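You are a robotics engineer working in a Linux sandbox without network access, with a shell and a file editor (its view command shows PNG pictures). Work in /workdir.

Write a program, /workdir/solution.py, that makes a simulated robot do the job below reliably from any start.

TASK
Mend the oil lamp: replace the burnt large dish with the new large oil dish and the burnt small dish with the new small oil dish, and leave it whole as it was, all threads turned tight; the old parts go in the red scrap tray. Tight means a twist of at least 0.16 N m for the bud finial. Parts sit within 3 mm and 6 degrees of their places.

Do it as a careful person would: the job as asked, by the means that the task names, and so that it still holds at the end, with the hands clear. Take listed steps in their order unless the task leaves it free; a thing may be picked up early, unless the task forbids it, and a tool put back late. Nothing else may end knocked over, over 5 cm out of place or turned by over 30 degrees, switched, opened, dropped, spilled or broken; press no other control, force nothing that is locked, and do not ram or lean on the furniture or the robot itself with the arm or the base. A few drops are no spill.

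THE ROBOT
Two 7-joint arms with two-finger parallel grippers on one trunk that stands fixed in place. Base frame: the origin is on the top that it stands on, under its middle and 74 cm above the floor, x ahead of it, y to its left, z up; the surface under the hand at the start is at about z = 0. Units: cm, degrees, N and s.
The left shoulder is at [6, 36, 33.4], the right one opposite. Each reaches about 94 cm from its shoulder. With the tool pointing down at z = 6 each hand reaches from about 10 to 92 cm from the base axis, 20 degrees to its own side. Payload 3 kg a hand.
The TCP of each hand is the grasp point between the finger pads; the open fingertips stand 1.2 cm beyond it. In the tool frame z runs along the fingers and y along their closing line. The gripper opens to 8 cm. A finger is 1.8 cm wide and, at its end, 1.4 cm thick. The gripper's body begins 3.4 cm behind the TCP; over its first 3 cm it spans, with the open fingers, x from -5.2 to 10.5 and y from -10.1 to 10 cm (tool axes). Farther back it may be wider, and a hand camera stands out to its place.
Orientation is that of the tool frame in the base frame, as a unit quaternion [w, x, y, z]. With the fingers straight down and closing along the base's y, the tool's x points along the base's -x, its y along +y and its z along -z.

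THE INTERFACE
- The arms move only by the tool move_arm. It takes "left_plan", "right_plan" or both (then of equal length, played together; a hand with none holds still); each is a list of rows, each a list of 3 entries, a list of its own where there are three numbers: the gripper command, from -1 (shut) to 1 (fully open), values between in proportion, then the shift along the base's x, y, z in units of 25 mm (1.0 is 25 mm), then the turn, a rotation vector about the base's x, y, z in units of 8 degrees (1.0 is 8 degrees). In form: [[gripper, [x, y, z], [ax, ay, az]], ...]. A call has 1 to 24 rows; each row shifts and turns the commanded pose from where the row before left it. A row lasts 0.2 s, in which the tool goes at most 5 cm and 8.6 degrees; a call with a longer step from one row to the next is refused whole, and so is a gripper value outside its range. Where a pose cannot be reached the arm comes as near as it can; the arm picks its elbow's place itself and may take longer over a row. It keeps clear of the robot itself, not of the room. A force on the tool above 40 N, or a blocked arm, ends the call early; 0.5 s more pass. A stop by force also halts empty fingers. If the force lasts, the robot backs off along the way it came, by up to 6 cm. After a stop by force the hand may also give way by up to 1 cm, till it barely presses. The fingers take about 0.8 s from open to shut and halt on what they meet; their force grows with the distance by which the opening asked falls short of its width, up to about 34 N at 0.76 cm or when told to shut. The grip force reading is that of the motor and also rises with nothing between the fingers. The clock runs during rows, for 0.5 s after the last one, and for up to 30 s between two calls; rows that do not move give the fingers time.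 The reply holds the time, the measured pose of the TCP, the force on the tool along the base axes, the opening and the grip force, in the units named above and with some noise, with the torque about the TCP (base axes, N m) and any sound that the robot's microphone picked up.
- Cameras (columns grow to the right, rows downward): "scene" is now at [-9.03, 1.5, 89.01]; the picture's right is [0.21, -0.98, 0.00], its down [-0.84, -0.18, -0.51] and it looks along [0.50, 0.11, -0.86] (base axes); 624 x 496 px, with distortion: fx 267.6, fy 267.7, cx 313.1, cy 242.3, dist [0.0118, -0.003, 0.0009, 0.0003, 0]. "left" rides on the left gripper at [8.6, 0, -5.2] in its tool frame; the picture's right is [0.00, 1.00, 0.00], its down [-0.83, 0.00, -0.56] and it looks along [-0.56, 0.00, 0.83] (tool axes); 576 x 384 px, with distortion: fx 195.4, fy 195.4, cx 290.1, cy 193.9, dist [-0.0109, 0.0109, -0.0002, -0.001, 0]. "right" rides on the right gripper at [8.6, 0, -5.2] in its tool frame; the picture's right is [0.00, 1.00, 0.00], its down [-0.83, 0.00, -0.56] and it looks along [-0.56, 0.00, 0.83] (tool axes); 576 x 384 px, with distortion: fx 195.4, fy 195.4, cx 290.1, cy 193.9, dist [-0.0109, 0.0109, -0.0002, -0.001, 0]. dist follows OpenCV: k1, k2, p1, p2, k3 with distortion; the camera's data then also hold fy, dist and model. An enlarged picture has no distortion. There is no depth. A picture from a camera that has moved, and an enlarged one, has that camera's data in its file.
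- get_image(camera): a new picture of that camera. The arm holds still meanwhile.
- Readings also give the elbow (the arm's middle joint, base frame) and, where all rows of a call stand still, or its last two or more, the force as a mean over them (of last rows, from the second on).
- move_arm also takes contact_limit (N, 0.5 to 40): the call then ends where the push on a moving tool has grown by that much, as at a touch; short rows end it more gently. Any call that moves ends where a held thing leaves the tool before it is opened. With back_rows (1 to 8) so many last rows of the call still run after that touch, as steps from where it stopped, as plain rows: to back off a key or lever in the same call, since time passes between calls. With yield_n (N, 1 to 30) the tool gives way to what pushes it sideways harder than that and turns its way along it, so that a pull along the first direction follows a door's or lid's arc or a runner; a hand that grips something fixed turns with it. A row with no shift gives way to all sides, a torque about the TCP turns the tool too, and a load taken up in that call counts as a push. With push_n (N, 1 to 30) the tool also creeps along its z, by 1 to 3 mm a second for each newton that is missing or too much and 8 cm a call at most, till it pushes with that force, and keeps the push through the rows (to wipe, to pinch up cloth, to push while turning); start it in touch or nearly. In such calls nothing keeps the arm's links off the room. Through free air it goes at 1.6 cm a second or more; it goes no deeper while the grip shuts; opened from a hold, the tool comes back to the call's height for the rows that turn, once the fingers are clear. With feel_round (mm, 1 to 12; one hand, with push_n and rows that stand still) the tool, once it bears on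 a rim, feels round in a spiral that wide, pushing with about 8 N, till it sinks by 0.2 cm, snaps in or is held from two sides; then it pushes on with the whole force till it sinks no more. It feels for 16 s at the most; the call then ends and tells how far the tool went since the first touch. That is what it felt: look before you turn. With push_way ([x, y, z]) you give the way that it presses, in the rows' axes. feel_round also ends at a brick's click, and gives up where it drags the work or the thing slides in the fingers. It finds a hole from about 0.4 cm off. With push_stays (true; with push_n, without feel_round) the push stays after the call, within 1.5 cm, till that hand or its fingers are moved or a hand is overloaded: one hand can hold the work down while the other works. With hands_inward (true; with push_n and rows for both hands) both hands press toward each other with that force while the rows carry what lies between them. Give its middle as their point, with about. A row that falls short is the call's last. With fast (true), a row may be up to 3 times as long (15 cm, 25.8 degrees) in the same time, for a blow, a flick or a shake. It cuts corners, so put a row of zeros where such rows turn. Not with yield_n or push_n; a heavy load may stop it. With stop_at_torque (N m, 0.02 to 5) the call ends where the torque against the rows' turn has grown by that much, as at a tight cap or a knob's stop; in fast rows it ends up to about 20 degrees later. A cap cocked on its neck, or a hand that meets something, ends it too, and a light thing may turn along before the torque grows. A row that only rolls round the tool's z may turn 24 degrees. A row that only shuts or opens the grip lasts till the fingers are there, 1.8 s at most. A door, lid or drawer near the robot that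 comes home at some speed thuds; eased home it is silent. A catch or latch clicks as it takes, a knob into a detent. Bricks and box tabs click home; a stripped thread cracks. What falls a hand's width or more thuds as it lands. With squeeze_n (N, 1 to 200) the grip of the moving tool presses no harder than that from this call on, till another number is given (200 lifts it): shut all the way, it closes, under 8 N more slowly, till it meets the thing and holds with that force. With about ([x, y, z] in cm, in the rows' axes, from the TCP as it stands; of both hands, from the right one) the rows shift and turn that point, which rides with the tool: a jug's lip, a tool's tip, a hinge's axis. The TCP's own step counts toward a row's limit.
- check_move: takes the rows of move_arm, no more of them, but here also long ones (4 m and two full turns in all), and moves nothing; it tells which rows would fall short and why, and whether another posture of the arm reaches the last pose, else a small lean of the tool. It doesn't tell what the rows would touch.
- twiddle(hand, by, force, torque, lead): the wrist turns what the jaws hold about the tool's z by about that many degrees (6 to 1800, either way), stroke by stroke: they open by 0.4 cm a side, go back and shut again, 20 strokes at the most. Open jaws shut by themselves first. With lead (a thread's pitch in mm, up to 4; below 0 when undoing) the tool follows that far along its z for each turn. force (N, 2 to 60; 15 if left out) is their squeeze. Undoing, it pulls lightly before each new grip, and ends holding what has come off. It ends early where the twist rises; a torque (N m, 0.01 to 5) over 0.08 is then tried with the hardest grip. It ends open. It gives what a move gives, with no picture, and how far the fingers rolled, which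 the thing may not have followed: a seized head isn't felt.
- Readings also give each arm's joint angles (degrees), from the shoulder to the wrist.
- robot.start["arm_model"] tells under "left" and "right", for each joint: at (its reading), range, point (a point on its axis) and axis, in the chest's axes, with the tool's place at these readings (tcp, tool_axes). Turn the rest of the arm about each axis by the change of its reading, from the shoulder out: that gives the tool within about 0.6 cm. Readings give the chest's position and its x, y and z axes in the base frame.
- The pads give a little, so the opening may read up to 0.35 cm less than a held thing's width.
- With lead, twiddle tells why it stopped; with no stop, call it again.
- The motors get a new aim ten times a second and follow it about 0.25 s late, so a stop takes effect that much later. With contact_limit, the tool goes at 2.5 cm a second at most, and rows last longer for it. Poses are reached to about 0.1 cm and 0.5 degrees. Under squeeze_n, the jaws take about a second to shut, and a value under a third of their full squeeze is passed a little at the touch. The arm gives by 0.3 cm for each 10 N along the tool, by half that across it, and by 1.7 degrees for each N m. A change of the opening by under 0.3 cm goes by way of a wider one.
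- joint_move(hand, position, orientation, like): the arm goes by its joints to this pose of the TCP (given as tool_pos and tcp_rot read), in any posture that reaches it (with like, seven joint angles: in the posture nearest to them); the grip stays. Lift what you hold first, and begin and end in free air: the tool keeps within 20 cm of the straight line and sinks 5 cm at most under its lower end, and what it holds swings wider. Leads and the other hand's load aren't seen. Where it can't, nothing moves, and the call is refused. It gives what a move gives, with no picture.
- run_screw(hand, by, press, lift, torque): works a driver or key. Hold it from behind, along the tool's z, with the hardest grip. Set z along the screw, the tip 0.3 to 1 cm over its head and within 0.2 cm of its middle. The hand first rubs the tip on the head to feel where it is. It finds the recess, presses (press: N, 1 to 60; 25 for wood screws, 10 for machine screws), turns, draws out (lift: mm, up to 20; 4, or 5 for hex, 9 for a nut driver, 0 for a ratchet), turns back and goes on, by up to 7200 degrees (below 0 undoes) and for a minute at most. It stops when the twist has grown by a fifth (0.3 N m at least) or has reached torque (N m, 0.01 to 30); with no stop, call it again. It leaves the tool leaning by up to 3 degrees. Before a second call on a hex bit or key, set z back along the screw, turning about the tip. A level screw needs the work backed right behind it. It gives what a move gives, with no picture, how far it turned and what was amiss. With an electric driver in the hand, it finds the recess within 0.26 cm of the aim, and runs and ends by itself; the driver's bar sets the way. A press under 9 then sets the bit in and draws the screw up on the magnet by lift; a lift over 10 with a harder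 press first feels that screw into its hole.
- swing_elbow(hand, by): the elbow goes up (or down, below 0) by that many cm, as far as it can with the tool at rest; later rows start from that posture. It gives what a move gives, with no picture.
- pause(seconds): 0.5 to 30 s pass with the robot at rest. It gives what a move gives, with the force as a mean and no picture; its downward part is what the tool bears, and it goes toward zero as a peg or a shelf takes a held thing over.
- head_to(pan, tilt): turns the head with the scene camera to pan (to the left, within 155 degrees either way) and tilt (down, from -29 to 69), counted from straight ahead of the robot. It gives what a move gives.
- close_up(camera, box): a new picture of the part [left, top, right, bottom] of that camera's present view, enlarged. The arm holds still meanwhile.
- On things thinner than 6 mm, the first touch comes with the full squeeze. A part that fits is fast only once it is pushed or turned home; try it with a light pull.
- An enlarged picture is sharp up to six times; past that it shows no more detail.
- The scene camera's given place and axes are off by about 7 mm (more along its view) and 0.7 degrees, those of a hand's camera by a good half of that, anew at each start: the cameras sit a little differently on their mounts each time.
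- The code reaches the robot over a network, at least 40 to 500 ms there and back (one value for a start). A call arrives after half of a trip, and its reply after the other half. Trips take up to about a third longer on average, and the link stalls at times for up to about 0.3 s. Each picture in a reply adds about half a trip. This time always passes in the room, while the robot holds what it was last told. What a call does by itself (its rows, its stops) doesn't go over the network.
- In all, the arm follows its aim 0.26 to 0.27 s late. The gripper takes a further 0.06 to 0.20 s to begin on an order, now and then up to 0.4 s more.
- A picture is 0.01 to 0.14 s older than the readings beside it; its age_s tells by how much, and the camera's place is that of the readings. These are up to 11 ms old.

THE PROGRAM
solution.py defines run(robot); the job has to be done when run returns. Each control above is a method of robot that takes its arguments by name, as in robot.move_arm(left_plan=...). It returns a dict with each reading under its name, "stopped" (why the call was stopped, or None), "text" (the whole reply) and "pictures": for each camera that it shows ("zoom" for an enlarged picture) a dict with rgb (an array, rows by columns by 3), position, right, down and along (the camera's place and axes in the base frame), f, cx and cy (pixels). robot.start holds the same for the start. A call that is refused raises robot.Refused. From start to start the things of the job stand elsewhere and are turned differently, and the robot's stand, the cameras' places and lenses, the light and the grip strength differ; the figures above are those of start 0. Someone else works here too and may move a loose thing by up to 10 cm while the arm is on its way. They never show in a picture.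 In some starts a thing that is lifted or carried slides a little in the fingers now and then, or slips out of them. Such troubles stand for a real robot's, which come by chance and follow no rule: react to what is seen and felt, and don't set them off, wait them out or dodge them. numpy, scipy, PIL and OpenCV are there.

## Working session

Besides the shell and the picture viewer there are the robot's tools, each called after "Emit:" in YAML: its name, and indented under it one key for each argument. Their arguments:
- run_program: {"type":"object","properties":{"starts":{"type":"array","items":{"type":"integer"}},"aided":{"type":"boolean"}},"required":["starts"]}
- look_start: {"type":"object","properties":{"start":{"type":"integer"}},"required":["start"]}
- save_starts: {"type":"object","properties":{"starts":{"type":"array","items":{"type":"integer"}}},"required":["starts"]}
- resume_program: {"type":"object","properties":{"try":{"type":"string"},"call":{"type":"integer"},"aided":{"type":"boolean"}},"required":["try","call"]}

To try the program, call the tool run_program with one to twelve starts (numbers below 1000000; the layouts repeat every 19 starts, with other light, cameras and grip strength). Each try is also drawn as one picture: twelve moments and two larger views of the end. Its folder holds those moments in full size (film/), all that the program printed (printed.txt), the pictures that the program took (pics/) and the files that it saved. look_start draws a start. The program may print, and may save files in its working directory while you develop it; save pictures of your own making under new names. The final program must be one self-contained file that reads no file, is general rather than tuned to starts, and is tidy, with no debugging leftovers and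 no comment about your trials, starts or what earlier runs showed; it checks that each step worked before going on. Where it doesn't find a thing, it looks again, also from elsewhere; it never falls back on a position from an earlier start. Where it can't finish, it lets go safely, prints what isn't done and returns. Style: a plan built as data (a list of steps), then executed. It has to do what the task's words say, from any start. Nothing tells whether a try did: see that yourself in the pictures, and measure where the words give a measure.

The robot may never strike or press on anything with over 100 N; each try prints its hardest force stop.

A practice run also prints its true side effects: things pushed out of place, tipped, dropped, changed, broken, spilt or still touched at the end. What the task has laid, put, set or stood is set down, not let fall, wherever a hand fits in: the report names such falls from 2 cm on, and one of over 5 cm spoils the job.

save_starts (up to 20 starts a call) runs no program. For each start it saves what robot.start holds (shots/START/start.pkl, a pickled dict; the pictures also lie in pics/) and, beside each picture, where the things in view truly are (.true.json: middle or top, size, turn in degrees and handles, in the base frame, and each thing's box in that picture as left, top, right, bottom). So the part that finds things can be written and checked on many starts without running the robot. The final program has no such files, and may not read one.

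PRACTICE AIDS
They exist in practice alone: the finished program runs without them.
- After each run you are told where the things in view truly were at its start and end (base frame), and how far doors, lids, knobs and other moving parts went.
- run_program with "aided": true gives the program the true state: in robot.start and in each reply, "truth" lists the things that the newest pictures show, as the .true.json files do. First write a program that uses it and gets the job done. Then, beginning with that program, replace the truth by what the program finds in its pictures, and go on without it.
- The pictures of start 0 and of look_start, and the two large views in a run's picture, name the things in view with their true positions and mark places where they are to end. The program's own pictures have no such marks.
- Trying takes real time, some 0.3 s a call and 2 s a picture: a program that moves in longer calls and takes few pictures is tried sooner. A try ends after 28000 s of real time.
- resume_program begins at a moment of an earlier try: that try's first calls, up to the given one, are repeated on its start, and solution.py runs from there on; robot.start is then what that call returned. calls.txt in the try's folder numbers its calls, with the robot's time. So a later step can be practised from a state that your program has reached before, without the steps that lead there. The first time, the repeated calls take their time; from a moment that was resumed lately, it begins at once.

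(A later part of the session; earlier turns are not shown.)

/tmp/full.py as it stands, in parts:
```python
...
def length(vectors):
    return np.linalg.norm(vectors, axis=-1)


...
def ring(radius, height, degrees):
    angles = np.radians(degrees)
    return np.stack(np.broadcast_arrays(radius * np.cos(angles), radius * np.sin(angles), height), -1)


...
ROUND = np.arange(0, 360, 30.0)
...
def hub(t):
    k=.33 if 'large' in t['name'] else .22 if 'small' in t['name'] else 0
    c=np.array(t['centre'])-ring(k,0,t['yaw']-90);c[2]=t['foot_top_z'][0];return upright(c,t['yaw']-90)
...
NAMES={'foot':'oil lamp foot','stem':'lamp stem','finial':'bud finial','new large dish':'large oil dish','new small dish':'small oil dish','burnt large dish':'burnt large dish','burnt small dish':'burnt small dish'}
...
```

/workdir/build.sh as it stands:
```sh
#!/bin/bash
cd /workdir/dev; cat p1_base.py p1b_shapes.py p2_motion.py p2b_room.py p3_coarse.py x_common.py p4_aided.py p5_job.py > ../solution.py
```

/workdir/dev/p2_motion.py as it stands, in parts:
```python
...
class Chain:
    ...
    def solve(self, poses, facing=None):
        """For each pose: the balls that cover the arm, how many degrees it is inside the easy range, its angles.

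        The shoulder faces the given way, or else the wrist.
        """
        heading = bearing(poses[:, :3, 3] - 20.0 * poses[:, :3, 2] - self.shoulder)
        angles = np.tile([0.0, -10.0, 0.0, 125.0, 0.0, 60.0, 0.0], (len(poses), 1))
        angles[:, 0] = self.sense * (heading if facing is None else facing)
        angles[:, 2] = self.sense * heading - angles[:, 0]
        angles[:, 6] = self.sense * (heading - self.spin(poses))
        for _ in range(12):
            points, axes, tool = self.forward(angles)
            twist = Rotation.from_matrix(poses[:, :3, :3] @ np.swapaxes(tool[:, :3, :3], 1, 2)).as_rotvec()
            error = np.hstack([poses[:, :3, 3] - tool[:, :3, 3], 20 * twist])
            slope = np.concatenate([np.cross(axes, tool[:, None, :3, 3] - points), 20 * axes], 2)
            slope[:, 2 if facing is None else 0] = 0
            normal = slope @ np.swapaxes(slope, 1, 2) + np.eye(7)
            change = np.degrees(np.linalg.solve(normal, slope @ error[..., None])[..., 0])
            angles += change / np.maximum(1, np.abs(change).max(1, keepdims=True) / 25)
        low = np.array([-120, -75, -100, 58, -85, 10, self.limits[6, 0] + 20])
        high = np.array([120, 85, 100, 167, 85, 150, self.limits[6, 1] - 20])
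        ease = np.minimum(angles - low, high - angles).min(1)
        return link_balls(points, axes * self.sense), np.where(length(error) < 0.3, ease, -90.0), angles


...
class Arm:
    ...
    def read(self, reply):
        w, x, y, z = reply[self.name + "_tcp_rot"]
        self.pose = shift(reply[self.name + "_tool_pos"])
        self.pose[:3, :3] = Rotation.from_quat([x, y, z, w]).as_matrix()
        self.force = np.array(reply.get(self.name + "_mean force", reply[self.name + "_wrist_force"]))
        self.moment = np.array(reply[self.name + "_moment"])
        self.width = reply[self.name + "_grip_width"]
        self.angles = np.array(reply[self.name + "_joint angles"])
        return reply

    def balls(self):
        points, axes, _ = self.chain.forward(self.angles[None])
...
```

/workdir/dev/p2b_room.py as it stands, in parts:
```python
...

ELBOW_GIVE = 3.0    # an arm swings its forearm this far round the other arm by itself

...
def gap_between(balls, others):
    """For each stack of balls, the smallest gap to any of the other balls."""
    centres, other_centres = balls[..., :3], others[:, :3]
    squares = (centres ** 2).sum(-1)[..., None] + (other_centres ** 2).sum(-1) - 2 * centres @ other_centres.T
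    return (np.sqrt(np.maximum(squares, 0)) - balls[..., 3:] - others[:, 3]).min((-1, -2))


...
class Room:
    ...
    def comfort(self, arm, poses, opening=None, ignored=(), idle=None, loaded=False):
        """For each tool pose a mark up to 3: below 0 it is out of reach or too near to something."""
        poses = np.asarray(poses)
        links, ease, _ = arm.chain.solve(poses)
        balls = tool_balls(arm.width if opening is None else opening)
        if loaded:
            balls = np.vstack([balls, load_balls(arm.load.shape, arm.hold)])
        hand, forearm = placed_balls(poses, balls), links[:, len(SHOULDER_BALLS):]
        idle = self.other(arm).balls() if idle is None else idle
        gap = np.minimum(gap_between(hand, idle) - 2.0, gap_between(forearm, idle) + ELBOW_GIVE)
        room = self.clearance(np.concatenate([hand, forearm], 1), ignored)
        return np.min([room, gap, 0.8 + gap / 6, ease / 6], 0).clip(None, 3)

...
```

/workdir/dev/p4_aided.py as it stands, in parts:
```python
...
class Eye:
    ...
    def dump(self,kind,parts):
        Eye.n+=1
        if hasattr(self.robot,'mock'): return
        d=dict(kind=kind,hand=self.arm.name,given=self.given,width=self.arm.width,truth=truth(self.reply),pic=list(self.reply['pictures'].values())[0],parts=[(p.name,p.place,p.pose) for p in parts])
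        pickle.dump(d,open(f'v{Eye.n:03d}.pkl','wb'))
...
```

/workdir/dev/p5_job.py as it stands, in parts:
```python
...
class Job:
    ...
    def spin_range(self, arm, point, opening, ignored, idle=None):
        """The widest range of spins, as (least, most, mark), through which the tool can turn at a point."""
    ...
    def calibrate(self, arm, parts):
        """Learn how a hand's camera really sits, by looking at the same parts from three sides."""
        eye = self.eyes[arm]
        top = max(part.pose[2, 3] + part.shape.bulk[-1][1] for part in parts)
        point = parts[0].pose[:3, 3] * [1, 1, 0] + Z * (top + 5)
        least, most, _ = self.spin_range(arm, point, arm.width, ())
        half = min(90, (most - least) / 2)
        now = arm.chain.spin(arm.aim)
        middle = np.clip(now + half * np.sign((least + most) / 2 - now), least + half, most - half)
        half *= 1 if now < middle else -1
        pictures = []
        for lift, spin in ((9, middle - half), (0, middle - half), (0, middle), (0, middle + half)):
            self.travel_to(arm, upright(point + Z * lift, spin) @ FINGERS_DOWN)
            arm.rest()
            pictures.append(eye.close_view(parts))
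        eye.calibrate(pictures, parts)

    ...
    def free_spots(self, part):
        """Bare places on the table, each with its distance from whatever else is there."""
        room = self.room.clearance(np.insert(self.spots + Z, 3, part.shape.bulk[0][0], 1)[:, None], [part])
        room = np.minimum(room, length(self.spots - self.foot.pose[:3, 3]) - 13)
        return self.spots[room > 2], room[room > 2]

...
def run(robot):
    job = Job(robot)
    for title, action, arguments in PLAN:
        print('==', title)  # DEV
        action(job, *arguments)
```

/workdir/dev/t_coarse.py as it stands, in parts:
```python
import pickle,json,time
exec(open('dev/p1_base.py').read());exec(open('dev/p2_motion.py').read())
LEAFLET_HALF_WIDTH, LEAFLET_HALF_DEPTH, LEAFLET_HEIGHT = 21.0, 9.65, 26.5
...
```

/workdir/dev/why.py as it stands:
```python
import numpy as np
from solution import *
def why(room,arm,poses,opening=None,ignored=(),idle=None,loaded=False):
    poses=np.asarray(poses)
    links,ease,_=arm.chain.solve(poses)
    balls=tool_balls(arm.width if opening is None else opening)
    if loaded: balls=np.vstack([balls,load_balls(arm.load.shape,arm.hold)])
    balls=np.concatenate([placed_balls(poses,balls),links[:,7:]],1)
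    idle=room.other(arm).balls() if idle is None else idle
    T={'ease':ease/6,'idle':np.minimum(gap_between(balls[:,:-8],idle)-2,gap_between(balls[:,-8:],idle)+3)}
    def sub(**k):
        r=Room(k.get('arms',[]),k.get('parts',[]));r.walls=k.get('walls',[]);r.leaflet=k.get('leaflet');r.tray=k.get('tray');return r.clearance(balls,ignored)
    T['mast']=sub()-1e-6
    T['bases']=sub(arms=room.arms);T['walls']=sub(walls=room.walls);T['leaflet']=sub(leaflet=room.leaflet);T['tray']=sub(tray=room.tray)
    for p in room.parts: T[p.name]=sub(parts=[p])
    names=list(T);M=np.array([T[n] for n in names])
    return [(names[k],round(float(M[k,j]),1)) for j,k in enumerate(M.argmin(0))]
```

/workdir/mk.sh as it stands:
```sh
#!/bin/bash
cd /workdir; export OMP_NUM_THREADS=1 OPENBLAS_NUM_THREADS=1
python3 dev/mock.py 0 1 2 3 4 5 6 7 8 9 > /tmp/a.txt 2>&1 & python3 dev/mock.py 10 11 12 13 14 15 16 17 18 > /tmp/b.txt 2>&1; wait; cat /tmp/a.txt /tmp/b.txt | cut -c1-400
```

```bash
cd /workdir && python3 - <<'E'
s=open('dev/p2b_room.py').read()
s=s.replace('''        gap = np.minimum(gap_between(hand, idle) - 2.0, gap_between(forearm, idle) + ELBOW_GIVE)
''','''        yielding = idle - np.outer(np.arange(len(idle)) < 5, [0, 0, 0, ELBOW_GIVE])
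        gap = np.minimum(gap_between(hand, idle) - 2.0, gap_between(forearm, yielding))
''').replace("ELBOW_GIVE = 3.0    # an arm swings its forearm this far round the other arm by itself","ELBOW_GIVE = 5.0    # an arm swings its forearm this far round the other's shoulder by itself")
open('dev/p2b_room.py','w').write(s)
s=open('dev/p2_motion.py').read().replace("[-120, -75,","[-120, -62,");open('dev/p2_motion.py','w').write(s)
s=open('dev/p5_job.py').read()
s=s.replace('''        room = np.minimum(room, length(self.spots - self.foot.pose[:3, 3]) - 13)
''','''        room = np.min([room, length(self.spots - self.foot.pose[:3, 3]) - 13]
                      + [length(self.spots - arm.chain.shoulder * [1, 1, 0]) - 22 for arm in self.arms], 0)
''')
open('dev/p5_job.py','w').write(s)
s=open('dev/mock.py').read()
s=s.replace("        L=[];","        if title.startswith('find'):\n            for p in J.room.parts[-2:]: p.pose=hub(R.mock[NAMES[p.name]])\n        L=[];")
open('dev/mock.py','w').write(s)
E
./build.sh; ./mk.sh
```

```text
0: |  | stroke 270.0 | [36. 12.] | L tray | R table[ 57. -21.] | L tray | L lamp | R lamp | L lamp | R lamp T=314 ease 1
1: |  | stroke 270.0 | [ 63. -63.] | R tray | L table[ 33. -33.] | R tray | R lamp | L lamp | R lamp | R lamp T=311 ease 5
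2: |  | stroke 270.0 | [ 63. -63.] | R tray | R table[ 48. -69.] | R tray | L lamp | R lamp | L lamp | R lamp T=283 ease 6
3: |  | stroke 270.0 | [51. -6.] | R tray | L table[63. 21.] | R tray | R lamp | L lamp | L lamp | L lamp T=287 ease 4
4: |  | stroke 270.0 | [ 54. -15.] | R tray | L table[ 36. -33.] | R tray | L lamp | L lamp | R lamp | L lamp T=294 ease -2
5: |  | stroke 270.0 | [51.  6.] | R tray | L table[54. 21.] | R tray | L lamp | L lamp | L lamp | L lamp T=289 ease -14
6: |  | stroke 270.0 | [ 51. -18.] | R tray | L table[39. -6.] | R tray | L lamp | L lamp | L lamp | L lamp T=280 ease -7
7: |  | stroke 270.0 | [60. 30.] | R tray | L table[39. -3.] | L tray | L lamp | L lamp | R lamp | L lamp T=303 ease -4
8: |  | stroke 270.0 | [ 48. -18.] | R tray | L table[39. -6.] | R tray | L lamp | L lamp | L lamp | L lamp T=283 ease -11
9: |  | stroke 270.0 | [63. 30.] | L tray | L table[42. -3.] | L tray | L lamp | L lamp | L lamp | L lamp T=263 ease 4
10: |  | stroke 270.0 | [ 42. -12.] | L tray | L table[60. 39.] | L tray | L lamp | L lamp | R lamp | L lamp T=310 ease 4
11: |  | stroke 270.0 | [30. 12.] | R tray | R table[36.  3.] | R tray | R lamp | R lamp | R lamp | R lamp T=258 ease 6
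12: |  | stroke 270.0 | [33. 24.] | R tray | R table[ 63. -24.] | R tray | R lamp | R lamp | L lamp | R lamp T=277 ease -7
13: |  | stroke 270.0 | [ 63. -63.] | R tray | R table[ 48. -69.] | R tray | R lamp | R lamp | R lamp | R lamp T=264 ease 6
14: |  | stroke 270.0 | [51.  6.] | R tray | L table[63. 15.] | R tray | L lamp | L lamp | L lamp | L lamp T=290 ease 1
15: |  | stroke 270.0 | [36. -9.] | L table [27. 12.  0.],R tray | L table[57. 15.] | R tray | L lamp | L lamp | L lamp | L lamp T=331 ease 3
16: |  | stroke 90.0 | [ 33. -12.] | L table [39.  9.  0.],R tray | L table[48.  3.] | L table [36. 18.  0.],R tray | R table [36. 18.  0.],L lamp | L lamp | L lamp | L lamp T=422 ease -1
17: |  | stroke 270.0 | [57. 18.] | R tray | L table[39. -3.] | R tray | L lamp | L lamp | L lamp | L lamp T=285 ease -9
18: |  | stroke 270.0 | [57. 18.] | R tray | L table[36. -9.] | R tray | L lamp | L lamp | L lamp | L lamp T=297 ease -17
```

```bash
cd /workdir && python3 - <<'E'
s=open('dev/p5_job.py').read()
s=s.replace('''        point = parts[0].pose[:3, 3] * [1, 1, 0] + Z * (top + 5)
        least, most, _ = self.spin_range(arm, point, arm.width, ())
''','''        above = parts[0].pose[:3, 3] * [1, 1, 0] + Z * (top + 5)
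        best = -1.0, None
        for point in above + np.vstack([np.zeros(3)] + [ring(aside, 0, ROUND[::2]) for aside in (3, 6, 9)]):
            least, most, _ = self.spin_range(arm, point, arm.width, ())
            if most - least > best[0]:
                best = most - least, (point, least, most)
            if most - least >= 170:
                break
        point, least, most = best[1]
''')
s=s.replace('''        print('==', title)  # DEV
''','''        print('==', title, job.arms[0].clock, job.arms[1].clock)  # DEV
''')
open('dev/p5_job.py','w').write(s)
s=open('dev/p2_motion.py').read()
s=s.replace('''        return reply

    def balls''','''        self.clock = reply['clock']  # DEV
        if reply.get('stopped') or 'sound' in reply['text']: print('   STOP', self.name, self.clock, reply.get('stopped'), [l for l in reply['text'].split(chr(10)) if 'sound' in l])  # DEV
        return reply

    def balls''')
open('dev/p2_motion.py','w').write(s)
E
./build.sh; python3 dev/mock.py 5 18 16
```

```text
5: |  | stroke 270.0 | [51.  6.] | R tray | L table[54. 21.] | R tray | L lamp | L lamp | L lamp | L lamp T=293 ease 1
18: |  | stroke 270.0 | [57. 18.] | R tray | L table[36. -9.] | R tray | L lamp | L lamp | L lamp | L lamp T=297 ease -17
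16: |  | stroke 90.0 | [ 33. -12.] | L table [39.  9.  0.],R tray | L table[48.  3.] | L table [36. 18.  0.],R tray | R table [36. 18.  0.],L lamp | L lamp | L lamp | L lamp T=422 ease -1
```

Emit:
run_program:
  starts: [0,2,3,4,5,6,9,10,11,12,15,16]
  aided: true

```text
start 0: the program crashed; ended at 31 s after 17 calls; force stops 0; side effects: none; picture: runs/015_start0/film.png
truly, at the start (base frame, cm): oil lamp foot middle [18.1, 2.9, 5.7], turned -102.0 degrees; large oil dish middle [21.8, 53.3, 1.0], turned -80.0 degrees; small oil dish middle [35.7, 25.2, 1.0], turned -61.0 degrees; bud finial middle [18.1, 2.9, 13.5], turned -102.0 degrees; burnt large dish middle [17.7, 3.0, 5.4], turned -102.0 degrees; burnt small dish middle [17.8, 3.0, 11.3], turned -102.0 degrees; scrap top [29.0, -21.0, 0.4], turned -90.0 degrees; leaflet middle [58.1, 15.4, 13.3], turned -87.0 degrees
truly, at the end (base frame, cm): oil lamp foot middle [18.1, 2.9, 5.7], turned -102.0 degrees; large oil dish middle [21.8, 53.3, 1.0], turned -80.0 degrees; lamp stem middle [18.1, 2.9, 7.5], turned -102.0 degrees; small oil dish middle [35.7, 25.2, 1.0], turned -61.0 degrees; bud finial middle [18.1, 2.9, 13.5], turned -102.0 degrees; burnt large dish middle [17.7, 3.0, 5.4], turned -102.0 degrees; burnt small dish middle [17.8, 3.0, 11.3], turned -102.0 degrees; scrap top [29.0, -21.0, 0.4], turned -90.0 degrees; red scrap tray middle [29.0, -21.0, 1.1], turned -90.0 degrees; leaflet middle [58.1, 15.4, 13.3], turned -87.0 degrees
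== find the lamp, the new dishes and the tray 0.0 0.0
Traceback (most recent call last):
  File "solution.py", line 1177, in run
    action(job, *arguments)
    ~~~~~~^^^^^^^^^^^^^^^^^
  File "solution.py", line 814, in survey
    self.measure_lamp()
    ~~~~~~~~~~~~~~~~~^^
  File "solution.py", line 881, in measure_lamp
    self.calibrate(arm, self.stack())
    ~~~~~~~~~~~~~~^^^^^^^^^^^^^^^^^^^
  File "solution.py", line 876, in calibrate
    eye.calibrate(pictures, parts)
    ~~~~~~~~~~~~~^^^^^^^^^^^^^^^^^
  File "solution.py", line 679, in calibrate
    def calibrate(self,pics,parts): self.apply(pics[-1],parts);self.calibrated=True
                                    ~~~~~~~~~~^^^^^^^^^^^^^^^^
  File "solution.py", line 666, in apply
    if not p.measured: p.pose=hub(self.robot.mock[NAMES[p.name]])
                                  ~~~~~~~~~~~~~~~^^^^^^^^^^^^^^^
TypeError: 'function' object is not subscriptable

start 2: the program crashed; ended at 24 s after 15 calls; force stops 0; side effects: none; picture: runs/015_start2/film.png
truly, at the start (base frame, cm): oil lamp foot middle [40.6, -15.1, 5.7], turned -34.0 degrees; large oil dish middle [13.6, -16.1, 1.0], turned -161.0 degrees; lamp stem middle [40.6, -15.1, 7.5], turned -34.0 degrees; small oil dish middle [27.9, 9.1, 1.0], turned 124.0 degrees; bud finial middle [40.6, -15.1, 13.5], turned -34.0 degrees; burnt large dish middle [40.4, -15.4, 5.4], turned -34.0 degrees; burnt small dish middle [40.5, -15.3, 11.3], turned -34.0 degrees; scrap top [56.6, -36.8, 0.4], turned -45.0 degrees; leaflet middle [62.6, 3.4, 13.3], turned -45.0 degrees; red scrap tray middle [56.6, -36.8, 1.1], turned -45.0 degrees
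truly, at the end (base frame, cm): oil lamp foot middle [40.6, -15.1, 5.7], turned -34.0 degrees; large oil dish middle [13.6, -16.1, 1.0], turned -161.0 degrees; lamp stem middle [40.6, -15.1, 7.5], turned -34.0 degrees; small oil dish middle [27.9, 9.1, 1.0], turned 124.0 degrees; bud finial middle [40.6, -15.1, 13.5], turned -34.0 degrees; burnt large dish middle [40.4, -15.4, 5.4], turned -34.0 degrees; burnt small dish middle [40.5, -15.3, 11.3], turned -34.0 degrees; scrap top [56.6, -36.8, 0.4], turned -45.0 degrees; leaflet middle [62.6, 3.4, 13.3], turned -45.0 degrees; red scrap tray middle [56.6, -36.8, 1.1], turned -45.0 degrees
== find the lamp, the new dishes and the tray 0.0 0.0
Traceback (most recent call last):
  File "solution.py", line 1177, in run
    action(job, *arguments)
    ~~~~~~^^^^^^^^^^^^^^^^^
  File "solution.py", line 814, in survey
    self.measure_lamp()
    ~~~~~~~~~~~~~~~~~^^
  File "solution.py", line 881, in measure_lamp
    self.calibrate(arm, self.stack())
    ~~~~~~~~~~~~~~^^^^^^^^^^^^^^^^^^^
  File "solution.py", line 876, in calibrate
    eye.calibrate(pictures, parts)
    ~~~~~~~~~~~~~^^^^^^^^^^^^^^^^^
  File "solution.py", line 679, in calibrate
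    def calibrate(self,pics,parts): self.apply(pics[-1],parts);self.calibrated=True
                                    ~~~~~~~~~~^^^^^^^^^^^^^^^^
  File "solution.py", line 666, in apply
    if not p.measured: p.pose=hub(self.robot.mock[NAMES[p.name]])
                                  ~~~~~~~~~~~~~~~^^^^^^^^^^^^^^^
TypeError: 'function' object is not subscriptable

start 3: the program crashed; ended at 27 s after 16 calls; force stops 0; side effects: none; picture: runs/015_start3/film.png
truly, at the start (base frame, cm): oil lamp foot middle [39.5, -23.8, 5.7], turned -65.0 degrees; large oil dish middle [20.5, -11.4, 1.0], turned 178.0 degrees; lamp stem middle [39.5, -23.8, 7.5], turned -65.0 degrees; small oil dish middle [49.4, 8.7, 1.0], turned -157.0 degrees; bud finial middle [39.5, -23.8, 13.5], turned -65.0 degrees; burnt large dish middle [39.2, -23.9, 5.4], turned -65.0 degrees; burnt small dish middle [39.3, -23.9, 11.3], turned -65.0 degrees; scrap top [39.0, -51.0, 0.4], turned -90.0 degrees; red scrap tray middle [39.0, -51.0, 1.1], turned -90.0 degrees; leaflet middle [70.9, -27.1, 13.3], turned -91.0 degrees
truly, at the end (base frame, cm): oil lamp foot middle [39.5, -23.8, 5.7], turned -65.0 degrees; large oil dish middle [20.5, -11.4, 1.0], turned 178.0 degrees; lamp stem middle [39.5, -23.8, 7.5], turned -65.0 degrees; small oil dish middle [49.4, 8.7, 1.0], turned -157.0 degrees; bud finial middle [39.5, -23.8, 13.5], turned -65.0 degrees; burnt large dish middle [39.2, -23.9, 5.4], turned -65.0 degrees; burnt small dish middle [39.3, -23.9, 11.3], turned -65.0 degrees; scrap top [39.0, -51.0, 0.4], turned -90.0 degrees; leaflet middle [70.9, -27.1, 13.3], turned -91.0 degrees; red scrap tray middle [39.0, -51.0, 1.1], turned -90.0 degrees
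== find the lamp, the new dishes and the tray 0.0 0.0
Traceback (most recent call last):
  File "solution.py", line 1177, in run
    action(job, *arguments)
    ~~~~~~^^^^^^^^^^^^^^^^^
  File "solution.py", line 814, in survey
    self.measure_lamp()
    ~~~~~~~~~~~~~~~~~^^
  File "solution.py", line 881, in measure_lamp
    self.calibrate(arm, self.stack())
    ~~~~~~~~~~~~~~^^^^^^^^^^^^^^^^^^^
  File "solution.py", line 876, in calibrate
    eye.calibrate(pictures, parts)
    ~~~~~~~~~~~~~^^^^^^^^^^^^^^^^^
  File "solution.py", line 679, in calibrate
    def calibrate(self,pics,parts): self.apply(pics[-1],parts);self.calibrated=True
                                    ~~~~~~~~~~^^^^^^^^^^^^^^^^
  File "solution.py", line 666, in apply
    if not p.measured: p.pose=hub(self.robot.mock[NAMES[p.name]])
                                  ~~~~~~~~~~~~~~~^^^^^^^^^^^^^^^
TypeError: 'function' object is not subscriptable

start 4: the program crashed; ended at 26 s after 16 calls; force stops 0; side effects: none; picture: runs/015_start4/film.png
truly, at the start (base frame, cm): oil lamp foot middle [32.6, -17.4, 5.7], turned -85.0 degrees; large oil dish middle [17.0, 0.7, 1.0], turned -45.0 degrees; lamp stem middle [32.6, -17.4, 7.5], turned -85.0 degrees; small oil dish middle [9.1, 19.4, 1.0], turned -156.0 degrees; bud finial middle [32.6, -17.4, 13.5], turned -85.0 degrees; burnt large dish middle [32.3, -17.4, 5.4], turned -85.0 degrees; burnt small dish middle [32.4, -17.4, 11.3], turned -85.0 degrees; scrap top [56.6, -36.8, 0.4], turned -45.0 degrees; leaflet middle [64.5, 0.2, 13.3], turned -44.0 degrees; red scrap tray middle [56.6, -36.8, 1.1], turned -45.0 degrees
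truly, at the end (base frame, cm): oil lamp foot middle [32.6, -17.4, 5.7], turned -85.0 degrees; large oil dish middle [17.0, 0.7, 1.0], turned -45.0 degrees; lamp stem middle [32.6, -17.4, 7.5], turned -85.0 degrees; small oil dish middle [9.1, 19.4, 1.0], turned -156.0 degrees; bud finial middle [32.6, -17.4, 13.5], turned -85.0 degrees; burnt large dish middle [32.3, -17.4, 5.4], turned -85.0 degrees; burnt small dish middle [32.4, -17.4, 11.3], turned -85.0 degrees; scrap top [56.6, -36.8, 0.4], turned -45.0 degrees; red scrap tray middle [56.6, -36.8, 1.1], turned -45.0 degrees; leaflet middle [64.5, 0.2, 13.3], turned -44.0 degrees
== find the lamp, the new dishes and the tray 0.0 0.0
Traceback (most recent call last):
  File "solution.py", line 1177, in run
    action(job, *arguments)
    ~~~~~~^^^^^^^^^^^^^^^^^
  File "solution.py", line 814, in survey
    self.measure_lamp()
    ~~~~~~~~~~~~~~~~~^^
  File "solution.py", line 881, in measure_lamp
    self.calibrate(arm, self.stack())
    ~~~~~~~~~~~~~~^^^^^^^^^^^^^^^^^^^
  File "solution.py", line 876, in calibrate
    eye.calibrate(pictures, parts)
    ~~~~~~~~~~~~~^^^^^^^^^^^^^^^^^
  File "solution.py", line 679, in calibrate
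    def calibrate(self,pics,parts): self.apply(pics[-1],parts);self.calibrated=True
                                    ~~~~~~~~~~^^^^^^^^^^^^^^^^
  File "solution.py", line 666, in apply
    if not p.measured: p.pose=hub(self.robot.mock[NAMES[p.name]])
                                  ~~~~~~~~~~~~~~~^^^^^^^^^^^^^^^
TypeError: 'function' object is not subscriptable

start 5: the program crashed; ended at 25 s after 15 calls; force stops 0; side effects: none; picture: runs/015_start5/film.png
truly, at the start (base frame, cm): oil lamp foot middle [20.6, -15.4, 5.7], turned -61.0 degrees; large oil dish middle [30.4, -33.1, 1.0], turned -91.0 degrees; small oil dish middle [13.7, 2.4, 1.0], turned 108.0 degrees; bud finial middle [20.6, -15.4, 13.5], turned -61.0 degrees; burnt large dish middle [20.3, -15.5, 5.4], turned -61.0 degrees; burnt small dish middle [20.4, -15.5, 11.3], turned -61.0 degrees; leaflet middle [52.4, -30.4, 13.3], turned -88.0 degrees
truly, at the end (base frame, cm): oil lamp foot middle [20.6, -15.4, 5.7], turned -61.0 degrees; large oil dish middle [30.4, -33.1, 1.0], turned -91.0 degrees; lamp stem middle [20.6, -15.4, 7.5], turned -61.0 degrees; small oil dish middle [13.7, 2.4, 1.0], turned 108.0 degrees; bud finial middle [20.6, -15.4, 13.5], turned -61.0 degrees; burnt large dish middle [20.3, -15.5, 5.4], turned -61.0 degrees; burnt small dish middle [20.4, -15.5, 11.3], turned -61.0 degrees; leaflet middle [52.4, -30.4, 13.3], turned -88.0 degrees
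== find the lamp, the new dishes and the tray 0.0 0.0
Traceback (most recent call last):
  File "solution.py", line 1177, in run
    action(job, *arguments)
    ~~~~~~^^^^^^^^^^^^^^^^^
  File "solution.py", line 814, in survey
    self.measure_lamp()
    ~~~~~~~~~~~~~~~~~^^
  File "solution.py", line 881, in measure_lamp
    self.calibrate(arm, self.stack())
    ~~~~~~~~~~~~~~^^^^^^^^^^^^^^^^^^^
  File "solution.py", line 876, in calibrate
    eye.calibrate(pictures, parts)
    ~~~~~~~~~~~~~^^^^^^^^^^^^^^^^^
  File "solution.py", line 679, in calibrate
    def calibrate(self,pics,parts): self.apply(pics[-1],parts);self.calibrated=True
                                    ~~~~~~~~~~^^^^^^^^^^^^^^^^
  File "solution.py", line 666, in apply
    if not p.measured: p.pose=hub(self.robot.mock[NAMES[p.name]])
                                  ~~~~~~~~~~~~~~~^^^^^^^^^^^^^^^
TypeError: 'function' object is not subscriptable

start 6: the program crashed; ended at 31 s after 16 calls; force stops 0; side effects: none; picture: runs/015_start6/film.png
truly, at the start (base frame, cm): oil lamp foot middle [32.3, -22.9, 5.7], turned -100.0 degrees; large oil dish middle [15.1, -9.7, 1.0], turned -59.0 degrees; lamp stem middle [32.3, -22.9, 7.5], turned -100.0 degrees; small oil dish middle [27.8, 8.5, 1.0], turned -84.0 degrees; bud finial middle [32.3, -22.9, 13.5], turned -100.0 degrees; burnt large dish middle [32.0, -22.8, 5.4], turned -100.0 degrees; burnt small dish middle [32.1, -22.8, 11.3], turned -100.0 degrees; scrap top [56.6, -36.8, 0.4], turned -45.0 degrees; leaflet middle [62.3, -0.5, 13.3], turned -47.0 degrees; red scrap tray middle [56.6, -36.8, 1.1], turned -45.0 degrees
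truly, at the end (base frame, cm): oil lamp foot middle [32.3, -22.9, 5.7], turned -100.0 degrees; large oil dish middle [15.1, -9.7, 1.0], turned -59.0 degrees; lamp stem middle [32.3, -22.9, 7.5], turned -100.0 degrees; small oil dish middle [27.8, 8.5, 1.0], turned -84.0 degrees; bud finial middle [32.3, -22.9, 13.5], turned -100.0 degrees; burnt large dish middle [32.0, -22.8, 5.4], turned -100.0 degrees; burnt small dish middle [32.1, -22.8, 11.3], turned -100.0 degrees; scrap top [56.6, -36.8, 0.4], turned -45.0 degrees; red scrap tray middle [56.6, -36.8, 1.1], turned -45.0 degrees; leaflet middle [62.3, -0.5, 13.3], turned -47.0 degrees
== find the lamp, the new dishes and the tray 0.0 0.0
Traceback (most recent call last):
  File "solution.py", line 1177, in run
    action(job, *arguments)
    ~~~~~~^^^^^^^^^^^^^^^^^
  File "solution.py", line 814, in survey
    self.measure_lamp()
    ~~~~~~~~~~~~~~~~~^^
  File "solution.py", line 881, in measure_lamp
    self.calibrate(arm, self.stack())
    ~~~~~~~~~~~~~~^^^^^^^^^^^^^^^^^^^
  File "solution.py", line 876, in calibrate
    eye.calibrate(pictures, parts)
    ~~~~~~~~~~~~~^^^^^^^^^^^^^^^^^
  File "solution.py", line 679, in calibrate
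    def calibrate(self,pics,parts): self.apply(pics[-1],parts);self.calibrated=True
                                    ~~~~~~~~~~^^^^^^^^^^^^^^^^
  File "solution.py", line 666, in apply
    if not p.measured: p.pose=hub(self.robot.mock[NAMES[p.name]])
                                  ~~~~~~~~~~~~~~~^^^^^^^^^^^^^^^
TypeError: 'function' object is not subscriptable

start 9: the program crashed; ended at 29 s after 16 calls; force stops 0; side effects: none; picture: runs/015_start9/film.png
truly, at the start (base frame, cm): oil lamp foot middle [35.2, -21.1, 5.7], turned -84.0 degrees; large oil dish middle [51.3, 13.2, 1.0], turned 160.0 degrees; lamp stem middle [35.2, -21.1, 7.5], turned -84.0 degrees; small oil dish middle [42.0, 28.9, 1.0], turned -147.0 degrees; bud finial middle [35.2, -21.1, 13.5], turned -84.0 degrees; burnt large dish middle [34.9, -21.1, 5.4], turned -84.0 degrees; burnt small dish middle [35.0, -21.1, 11.3], turned -84.0 degrees; scrap top [34.0, -46.0, 0.4], turned -90.0 degrees; leaflet middle [61.4, -26.2, 13.3], turned -85.0 degrees; red scrap tray middle [34.0, -46.0, 1.1], turned -90.0 degrees
truly, at the end (base frame, cm): oil lamp foot middle [35.2, -21.1, 5.7], turned -84.0 degrees; large oil dish middle [51.3, 13.2, 1.0], turned 160.0 degrees; lamp stem middle [35.2, -21.1, 7.5], turned -84.0 degrees; small oil dish middle [42.0, 28.9, 1.0], turned -147.0 degrees; bud finial middle [35.2, -21.1, 13.5], turned -84.0 degrees; burnt large dish middle [34.9, -21.1, 5.4], turned -84.0 degrees; burnt small dish middle [35.0, -21.1, 11.3], turned -84.0 degrees; scrap top [34.0, -46.0, 0.4], turned -90.0 degrees; leaflet middle [61.4, -26.2, 13.3], turned -85.0 degrees; red scrap tray middle [34.0, -46.0, 1.1], turned -90.0 degrees
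== find the lamp, the new dishes and the tray 0.0 0.0
Traceback (most recent call last):
  File "solution.py", line 1177, in run
    action(job, *arguments)
    ~~~~~~^^^^^^^^^^^^^^^^^
  File "solution.py", line 814, in survey
    self.measure_lamp()
    ~~~~~~~~~~~~~~~~~^^
  File "solution.py", line 881, in measure_lamp
    self.calibrate(arm, self.stack())
    ~~~~~~~~~~~~~~^^^^^^^^^^^^^^^^^^^
  File "solution.py", line 876, in calibrate
    eye.calibrate(pictures, parts)
    ~~~~~~~~~~~~~^^^^^^^^^^^^^^^^^
  File "solution.py", line 679, in calibrate
    def calibrate(self,pics,parts): self.apply(pics[-1],parts);self.calibrated=True
                                    ~~~~~~~~~~^^^^^^^^^^^^^^^^
  File "solution.py", line 666, in apply
    if not p.measured: p.pose=hub(self.robot.mock[NAMES[p.name]])
                                  ~~~~~~~~~~~~~~~^^^^^^^^^^^^^^^
TypeError: 'function' object is not subscriptable

start 10: the program crashed; ended at 29 s after 15 calls; force stops 0; side effects: none; picture: runs/015_start10/film.png
truly, at the start (base frame, cm): oil lamp foot middle [19.3, -10.0, 5.7], turned -85.0 degrees; large oil dish middle [18.4, 11.6, 1.0], turned -69.0 degrees; small oil dish middle [29.6, 35.1, 1.0], turned -119.0 degrees; bud finial middle [19.3, -10.0, 13.5], turned -85.0 degrees; burnt large dish middle [19.0, -10.0, 5.4], turned -85.0 degrees; burnt small dish middle [19.0, -10.0, 11.3], turned -85.0 degrees; scrap top [34.0, -36.0, 0.4], turned -90.0 degrees; leaflet middle [61.6, 0.6, 13.3], turned -73.0 degrees; red scrap tray middle [34.0, -36.0, 1.1], turned -90.0 degrees
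truly, at the end (base frame, cm): oil lamp foot middle [19.3, -10.0, 5.7], turned -85.0 degrees; large oil dish middle [18.4, 11.6, 1.0], turned -69.0 degrees; small oil dish middle [29.6, 35.1, 1.0], turned -119.0 degrees; bud finial middle [19.3, -10.0, 13.5], turned -85.0 degrees; burnt large dish middle [19.0, -10.0, 5.4], turned -85.0 degrees; burnt small dish middle [19.0, -10.0, 11.3], turned -85.0 degrees; scrap top [34.0, -36.0, 0.4], turned -90.0 degrees; red scrap tray middle [34.0, -36.0, 1.1], turned -90.0 degrees; leaflet middle [61.6, 0.6, 13.3], turned -73.0 degrees
== find the lamp, the new dishes and the tray 0.0 0.0
Traceback (most recent call last):
  File "solution.py", line 1177, in run
    action(job, *arguments)
    ~~~~~~^^^^^^^^^^^^^^^^^
  File "solution.py", line 814, in survey
    self.measure_lamp()
    ~~~~~~~~~~~~~~~~~^^
  File "solution.py", line 881, in measure_lamp
    self.calibrate(arm, self.stack())
    ~~~~~~~~~~~~~~^^^^^^^^^^^^^^^^^^^
  File "solution.py", line 876, in calibrate
    eye.calibrate(pictures, parts)
    ~~~~~~~~~~~~~^^^^^^^^^^^^^^^^^
  File "solution.py", line 679, in calibrate
    def calibrate(self,pics,parts): self.apply(pics[-1],parts);self.calibrated=True
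                                    ~~~~~~~~~~^^^^^^^^^^^^^^^^
  File "solution.py", line 666, in apply
    if not p.measured: p.pose=hub(self.robot.mock[NAMES[p.name]])
                                  ~~~~~~~~~~~~~~~^^^^^^^^^^^^^^^
TypeError: 'function' object is not subscriptable

start 11: the program crashed; ended at 24 s after 15 calls; force stops 0; side effects: none; picture: runs/015_start11/film.png
truly, at the start (base frame, cm): oil lamp foot middle [46.7, -17.5, 5.7], turned -119.0 degrees; large oil dish middle [51.2, 8.9, 1.0], turned 109.0 degrees; lamp stem middle [46.7, -17.5, 7.5], turned -119.0 degrees; small oil dish middle [36.2, 30.0, 1.0], turned -91.0 degrees; bud finial middle [46.7, -17.5, 13.5], turned -119.0 degrees; burnt large dish middle [46.4, -17.4, 5.4], turned -119.0 degrees; burnt small dish middle [46.5, -17.4, 11.3], turned -119.0 degrees; scrap top [39.0, -51.0, 0.4], turned -90.0 degrees; leaflet middle [69.6, -29.7, 13.3], turned -96.0 degrees; red scrap tray middle [39.0, -51.0, 1.1], turned -90.0 degrees
truly, at the end (base frame, cm): oil lamp foot middle [46.7, -17.5, 5.7], turned -119.0 degrees; large oil dish middle [51.2, 8.9, 1.0], turned 109.0 degrees; lamp stem middle [46.7, -17.5, 7.5], turned -119.0 degrees; small oil dish middle [36.2, 30.0, 1.0], turned -91.0 degrees; bud finial middle [46.7, -17.5, 13.5], turned -119.0 degrees; burnt large dish middle [46.4, -17.4, 5.4], turned -119.0 degrees; burnt small dish middle [46.5, -17.4, 11.3], turned -119.0 degrees; scrap top [39.0, -51.0, 0.4], turned -90.0 degrees; leaflet middle [69.6, -29.7, 13.3], turned -96.0 degrees; red scrap tray middle [39.0, -51.0, 1.1], turned -90.0 degrees
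== find the lamp, the new dishes and the tray 0.0 0.0
Traceback (most recent call last):
  File "solution.py", line 1177, in run
    action(job, *arguments)
    ~~~~~~^^^^^^^^^^^^^^^^^
  File "solution.py", line 814, in survey
    self.measure_lamp()
    ~~~~~~~~~~~~~~~~~^^
  File "solution.py", line 881, in measure_lamp
    self.calibrate(arm, self.stack())
    ~~~~~~~~~~~~~~^^^^^^^^^^^^^^^^^^^
  File "solution.py", line 876, in calibrate
    eye.calibrate(pictures, parts)
    ~~~~~~~~~~~~~^^^^^^^^^^^^^^^^^
  File "solution.py", line 679, in calibrate
    def calibrate(self,pics,parts): self.apply(pics[-1],parts);self.calibrated=True
                                    ~~~~~~~~~~^^^^^^^^^^^^^^^^
  File "solution.py", line 666, in apply
    if not p.measured: p.pose=hub(self.robot.mock[NAMES[p.name]])
                                  ~~~~~~~~~~~~~~~^^^^^^^^^^^^^^^
TypeError: 'function' object is not subscriptable

start 12: the program crashed; ended at 25 s after 16 calls; force stops 0; side effects: none; picture: runs/015_start12/film.png
truly, at the start (base frame, cm): oil lamp foot middle [50.9, 13.3, 5.7], turned -100.0 degrees; large oil dish middle [19.9, 10.4, 1.0], turned 17.0 degrees; lamp stem middle [50.9, 13.3, 7.5], turned -100.0 degrees; small oil dish middle [34.8, 42.4, 1.0], turned -32.0 degrees; bud finial middle [50.9, 13.3, 13.5], turned -100.0 degrees; burnt large dish middle [50.6, 13.4, 5.4], turned -100.0 degrees; burnt small dish middle [50.7, 13.3, 11.3], turned -100.0 degrees; scrap top [39.0, -21.0, 0.4], turned -90.0 degrees; leaflet middle [69.7, 9.4, 13.3], turned -91.0 degrees; red scrap tray middle [39.0, -21.0, 1.1], turned -90.0 degrees
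truly, at the end (base frame, cm): oil lamp foot middle [50.9, 13.3, 5.7], turned -100.0 degrees; large oil dish middle [19.9, 10.4, 1.0], turned 17.0 degrees; lamp stem middle [50.9, 13.3, 7.5], turned -100.0 degrees; small oil dish middle [34.8, 42.4, 1.0], turned -32.0 degrees; bud finial middle [50.9, 13.3, 13.5], turned -100.0 degrees; burnt large dish middle [50.6, 13.4, 5.4], turned -100.0 degrees; burnt small dish middle [50.7, 13.3, 11.3], turned -100.0 degrees; scrap top [39.0, -21.0, 0.4], turned -90.0 degrees; leaflet middle [69.7, 9.4, 13.3], turned -91.0 degrees; red scrap tray middle [39.0, -21.0, 1.1], turned -90.0 degrees
== find the lamp, the new dishes and the tray 0.0 0.0
Traceback (most recent call last):
  File "solution.py", line 1177, in run
    action(job, *arguments)
    ~~~~~~^^^^^^^^^^^^^^^^^
  File "solution.py", line 814, in survey
    self.measure_lamp()
    ~~~~~~~~~~~~~~~~~^^
  File "solution.py", line 881, in measure_lamp
    self.calibrate(arm, self.stack())
    ~~~~~~~~~~~~~~^^^^^^^^^^^^^^^^^^^
  File "solution.py", line 876, in calibrate
    eye.calibrate(pictures, parts)
    ~~~~~~~~~~~~~^^^^^^^^^^^^^^^^^
  File "solution.py", line 679, in calibrate
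    def calibrate(self,pics,parts): self.apply(pics[-1],parts);self.calibrated=True
                                    ~~~~~~~~~~^^^^^^^^^^^^^^^^
  File "solution.py", line 666, in apply
    if not p.measured: p.pose=hub(self.robot.mock[NAMES[p.name]])
                                  ~~~~~~~~~~~~~~~^^^^^^^^^^^^^^^
TypeError: 'function' object is not subscriptable

start 15: the program crashed; ended at 29 s after 17 calls; force stops 0; side effects: none; picture: runs/015_start15/film.png
truly, at the start (base frame, cm): oil lamp foot middle [25.4, -27.2, 5.7], turned -52.0 degrees; large oil dish middle [19.8, -4.4, 1.0], turned 29.0 degrees; lamp stem middle [25.4, -27.2, 7.5], turned -52.0 degrees; small oil dish middle [37.5, 22.9, 1.0], turned -161.0 degrees; bud finial middle [25.4, -27.2, 13.5], turned -52.0 degrees; burnt large dish middle [25.1, -27.4, 5.4], turned -52.0 degrees; burnt small dish middle [25.2, -27.4, 11.3], turned -52.0 degrees; scrap top [34.0, -56.0, 0.4], turned -90.0 degrees; leaflet middle [55.6, -22.7, 13.3], turned -95.0 degrees; red scrap tray middle [34.0, -56.0, 1.1], turned -90.0 degrees
truly, at the end (base frame, cm): oil lamp foot middle [25.4, -27.2, 5.7], turned -52.0 degrees; large oil dish middle [19.8, -4.4, 1.0], turned 29.0 degrees; small oil dish middle [37.5, 22.9, 1.0], turned -161.0 degrees; bud finial middle [25.4, -27.2, 13.5], turned -52.0 degrees; burnt large dish middle [25.1, -27.4, 5.4], turned -52.0 degrees; burnt small dish middle [25.2, -27.4, 11.3], turned -52.0 degrees; scrap top [34.0, -56.0, 0.4], turned -90.0 degrees; leaflet middle [55.6, -22.7, 13.3], turned -95.0 degrees; red scrap tray middle [34.0, -56.0, 1.1], turned -90.0 degrees
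== find the lamp, the new dishes and the tray 0.0 0.0
Traceback (most recent call last):
  File "solution.py", line 1177, in run
    action(job, *arguments)
    ~~~~~~^^^^^^^^^^^^^^^^^
  File "solution.py", line 814, in survey
    self.measure_lamp()
    ~~~~~~~~~~~~~~~~~^^
  File "solution.py", line 881, in measure_lamp
    self.calibrate(arm, self.stack())
    ~~~~~~~~~~~~~~^^^^^^^^^^^^^^^^^^^
  File "solution.py", line 876, in calibrate
    eye.calibrate(pictures, parts)
    ~~~~~~~~~~~~~^^^^^^^^^^^^^^^^^
  File "solution.py", line 679, in calibrate
    def calibrate(self,pics,parts): self.apply(pics[-1],parts);self.calibrated=True
                                    ~~~~~~~~~~^^^^^^^^^^^^^^^^
  File "solution.py", line 666, in apply
    if not p.measured: p.pose=hub(self.robot.mock[NAMES[p.name]])
                                  ~~~~~~~~~~~~~~~^^^^^^^^^^^^^^^
TypeError: 'function' object is not subscriptable

start 16: the program crashed; ended at 35 s after 17 calls; force stops 0; side effects: none; picture: runs/015_start16/film.png
truly, at the start (base frame, cm): oil lamp foot middle [21.3, -31.3, 5.7], turned -107.0 degrees; large oil dish middle [16.1, -10.5, 1.0], turned -29.0 degrees; small oil dish middle [17.2, 8.2, 1.0], turned -49.0 degrees; bud finial middle [21.3, -31.3, 13.5], turned -107.0 degrees; burnt large dish middle [21.0, -31.2, 5.4], turned -107.0 degrees; burnt small dish middle [21.1, -31.2, 11.3], turned -107.0 degrees; leaflet middle [57.5, -33.6, 13.3], turned -89.0 degrees
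truly, at the end (base frame, cm): oil lamp foot middle [21.3, -31.3, 5.7], turned -107.0 degrees; large oil dish middle [16.1, -10.5, 1.0], turned -29.0 degrees; lamp stem middle [21.3, -31.3, 7.5], turned -107.0 degrees; small oil dish middle [17.2, 8.2, 1.0], turned -49.0 degrees; bud finial middle [21.3, -31.3, 13.5], turned -107.0 degrees; burnt large dish middle [21.0, -31.2, 5.4], turned -107.0 degrees; burnt small dish middle [21.1, -31.2, 11.3], turned -107.0 degrees; scrap top [24.0, -56.0, 0.4], turned -90.0 degrees; red scrap tray middle [24.0, -56.0, 1.1], turned -90.0 degrees; leaflet middle [57.5, -33.6, 13.3], turned -89.0 degrees
== find the lamp, the new dishes and the tray 0.0 0.0
Traceback (most recent call last):
  File "solution.py", line 1177, in run
    action(job, *arguments)
    ~~~~~~^^^^^^^^^^^^^^^^^
  File "solution.py", line 814, in survey
    self.measure_lamp()
    ~~~~~~~~~~~~~~~~~^^
  File "solution.py", line 881, in measure_lamp
    self.calibrate(arm, self.stack())
    ~~~~~~~~~~~~~~^^^^^^^^^^^^^^^^^^^
  File "solution.py", line 876, in calibrate
    eye.calibrate(pictures, parts)
    ~~~~~~~~~~~~~^^^^^^^^^^^^^^^^^
  File "solution.py", line 679, in calibrate
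    def calibrate(self,pics,parts): self.apply(pics[-1],parts);self.calibrated=True
                                    ~~~~~~~~~~^^^^^^^^^^^^^^^^
  File "solution.py", line 666, in apply
    if not p.measured: p.pose=hub(self.robot.mock[NAMES[p.name]])
                                  ~~~~~~~~~~~~~~~^^^^^^^^^^^^^^^
TypeError: 'function' object is not subscriptable
```

```bash
cd /workdir && sed -i "s/hasattr(self.robot,'mock')/('mock' in vars(self.robot))/g" dev/p4_aided.py && cat > dev/x_tail.py <<'E'

_run=run
def run(robot):
    import contextlib,traceback
    with open('log.txt','w',buffering=1) as f, contextlib.redirect_stdout(f):
        try: _run(robot)
        except Exception: traceback.print_exc(file=f)
    L=open('log.txt').read().strip().split('\n')
    print(([l for l in L if l.startswith('==')] or [''])[-1][:60],'/',L[-1][:150])
E
cat > build.sh <<'E'
#!/bin/bash
cd /workdir/dev; cat p1_base.py p1b_shapes.py p2_motion.py p2b_room.py p3_coarse.py x_common.py p4_aided.py p5_job.py x_tail.py > ../solution.py
E
./build.sh; python3 dev/mock.py 5
```

```text
5: |  | stroke 270.0 | [51.  6.] | R tray | L table[54. 21.] | R tray | L lamp | L lamp | L lamp | L lamp T=293 ease 1
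```

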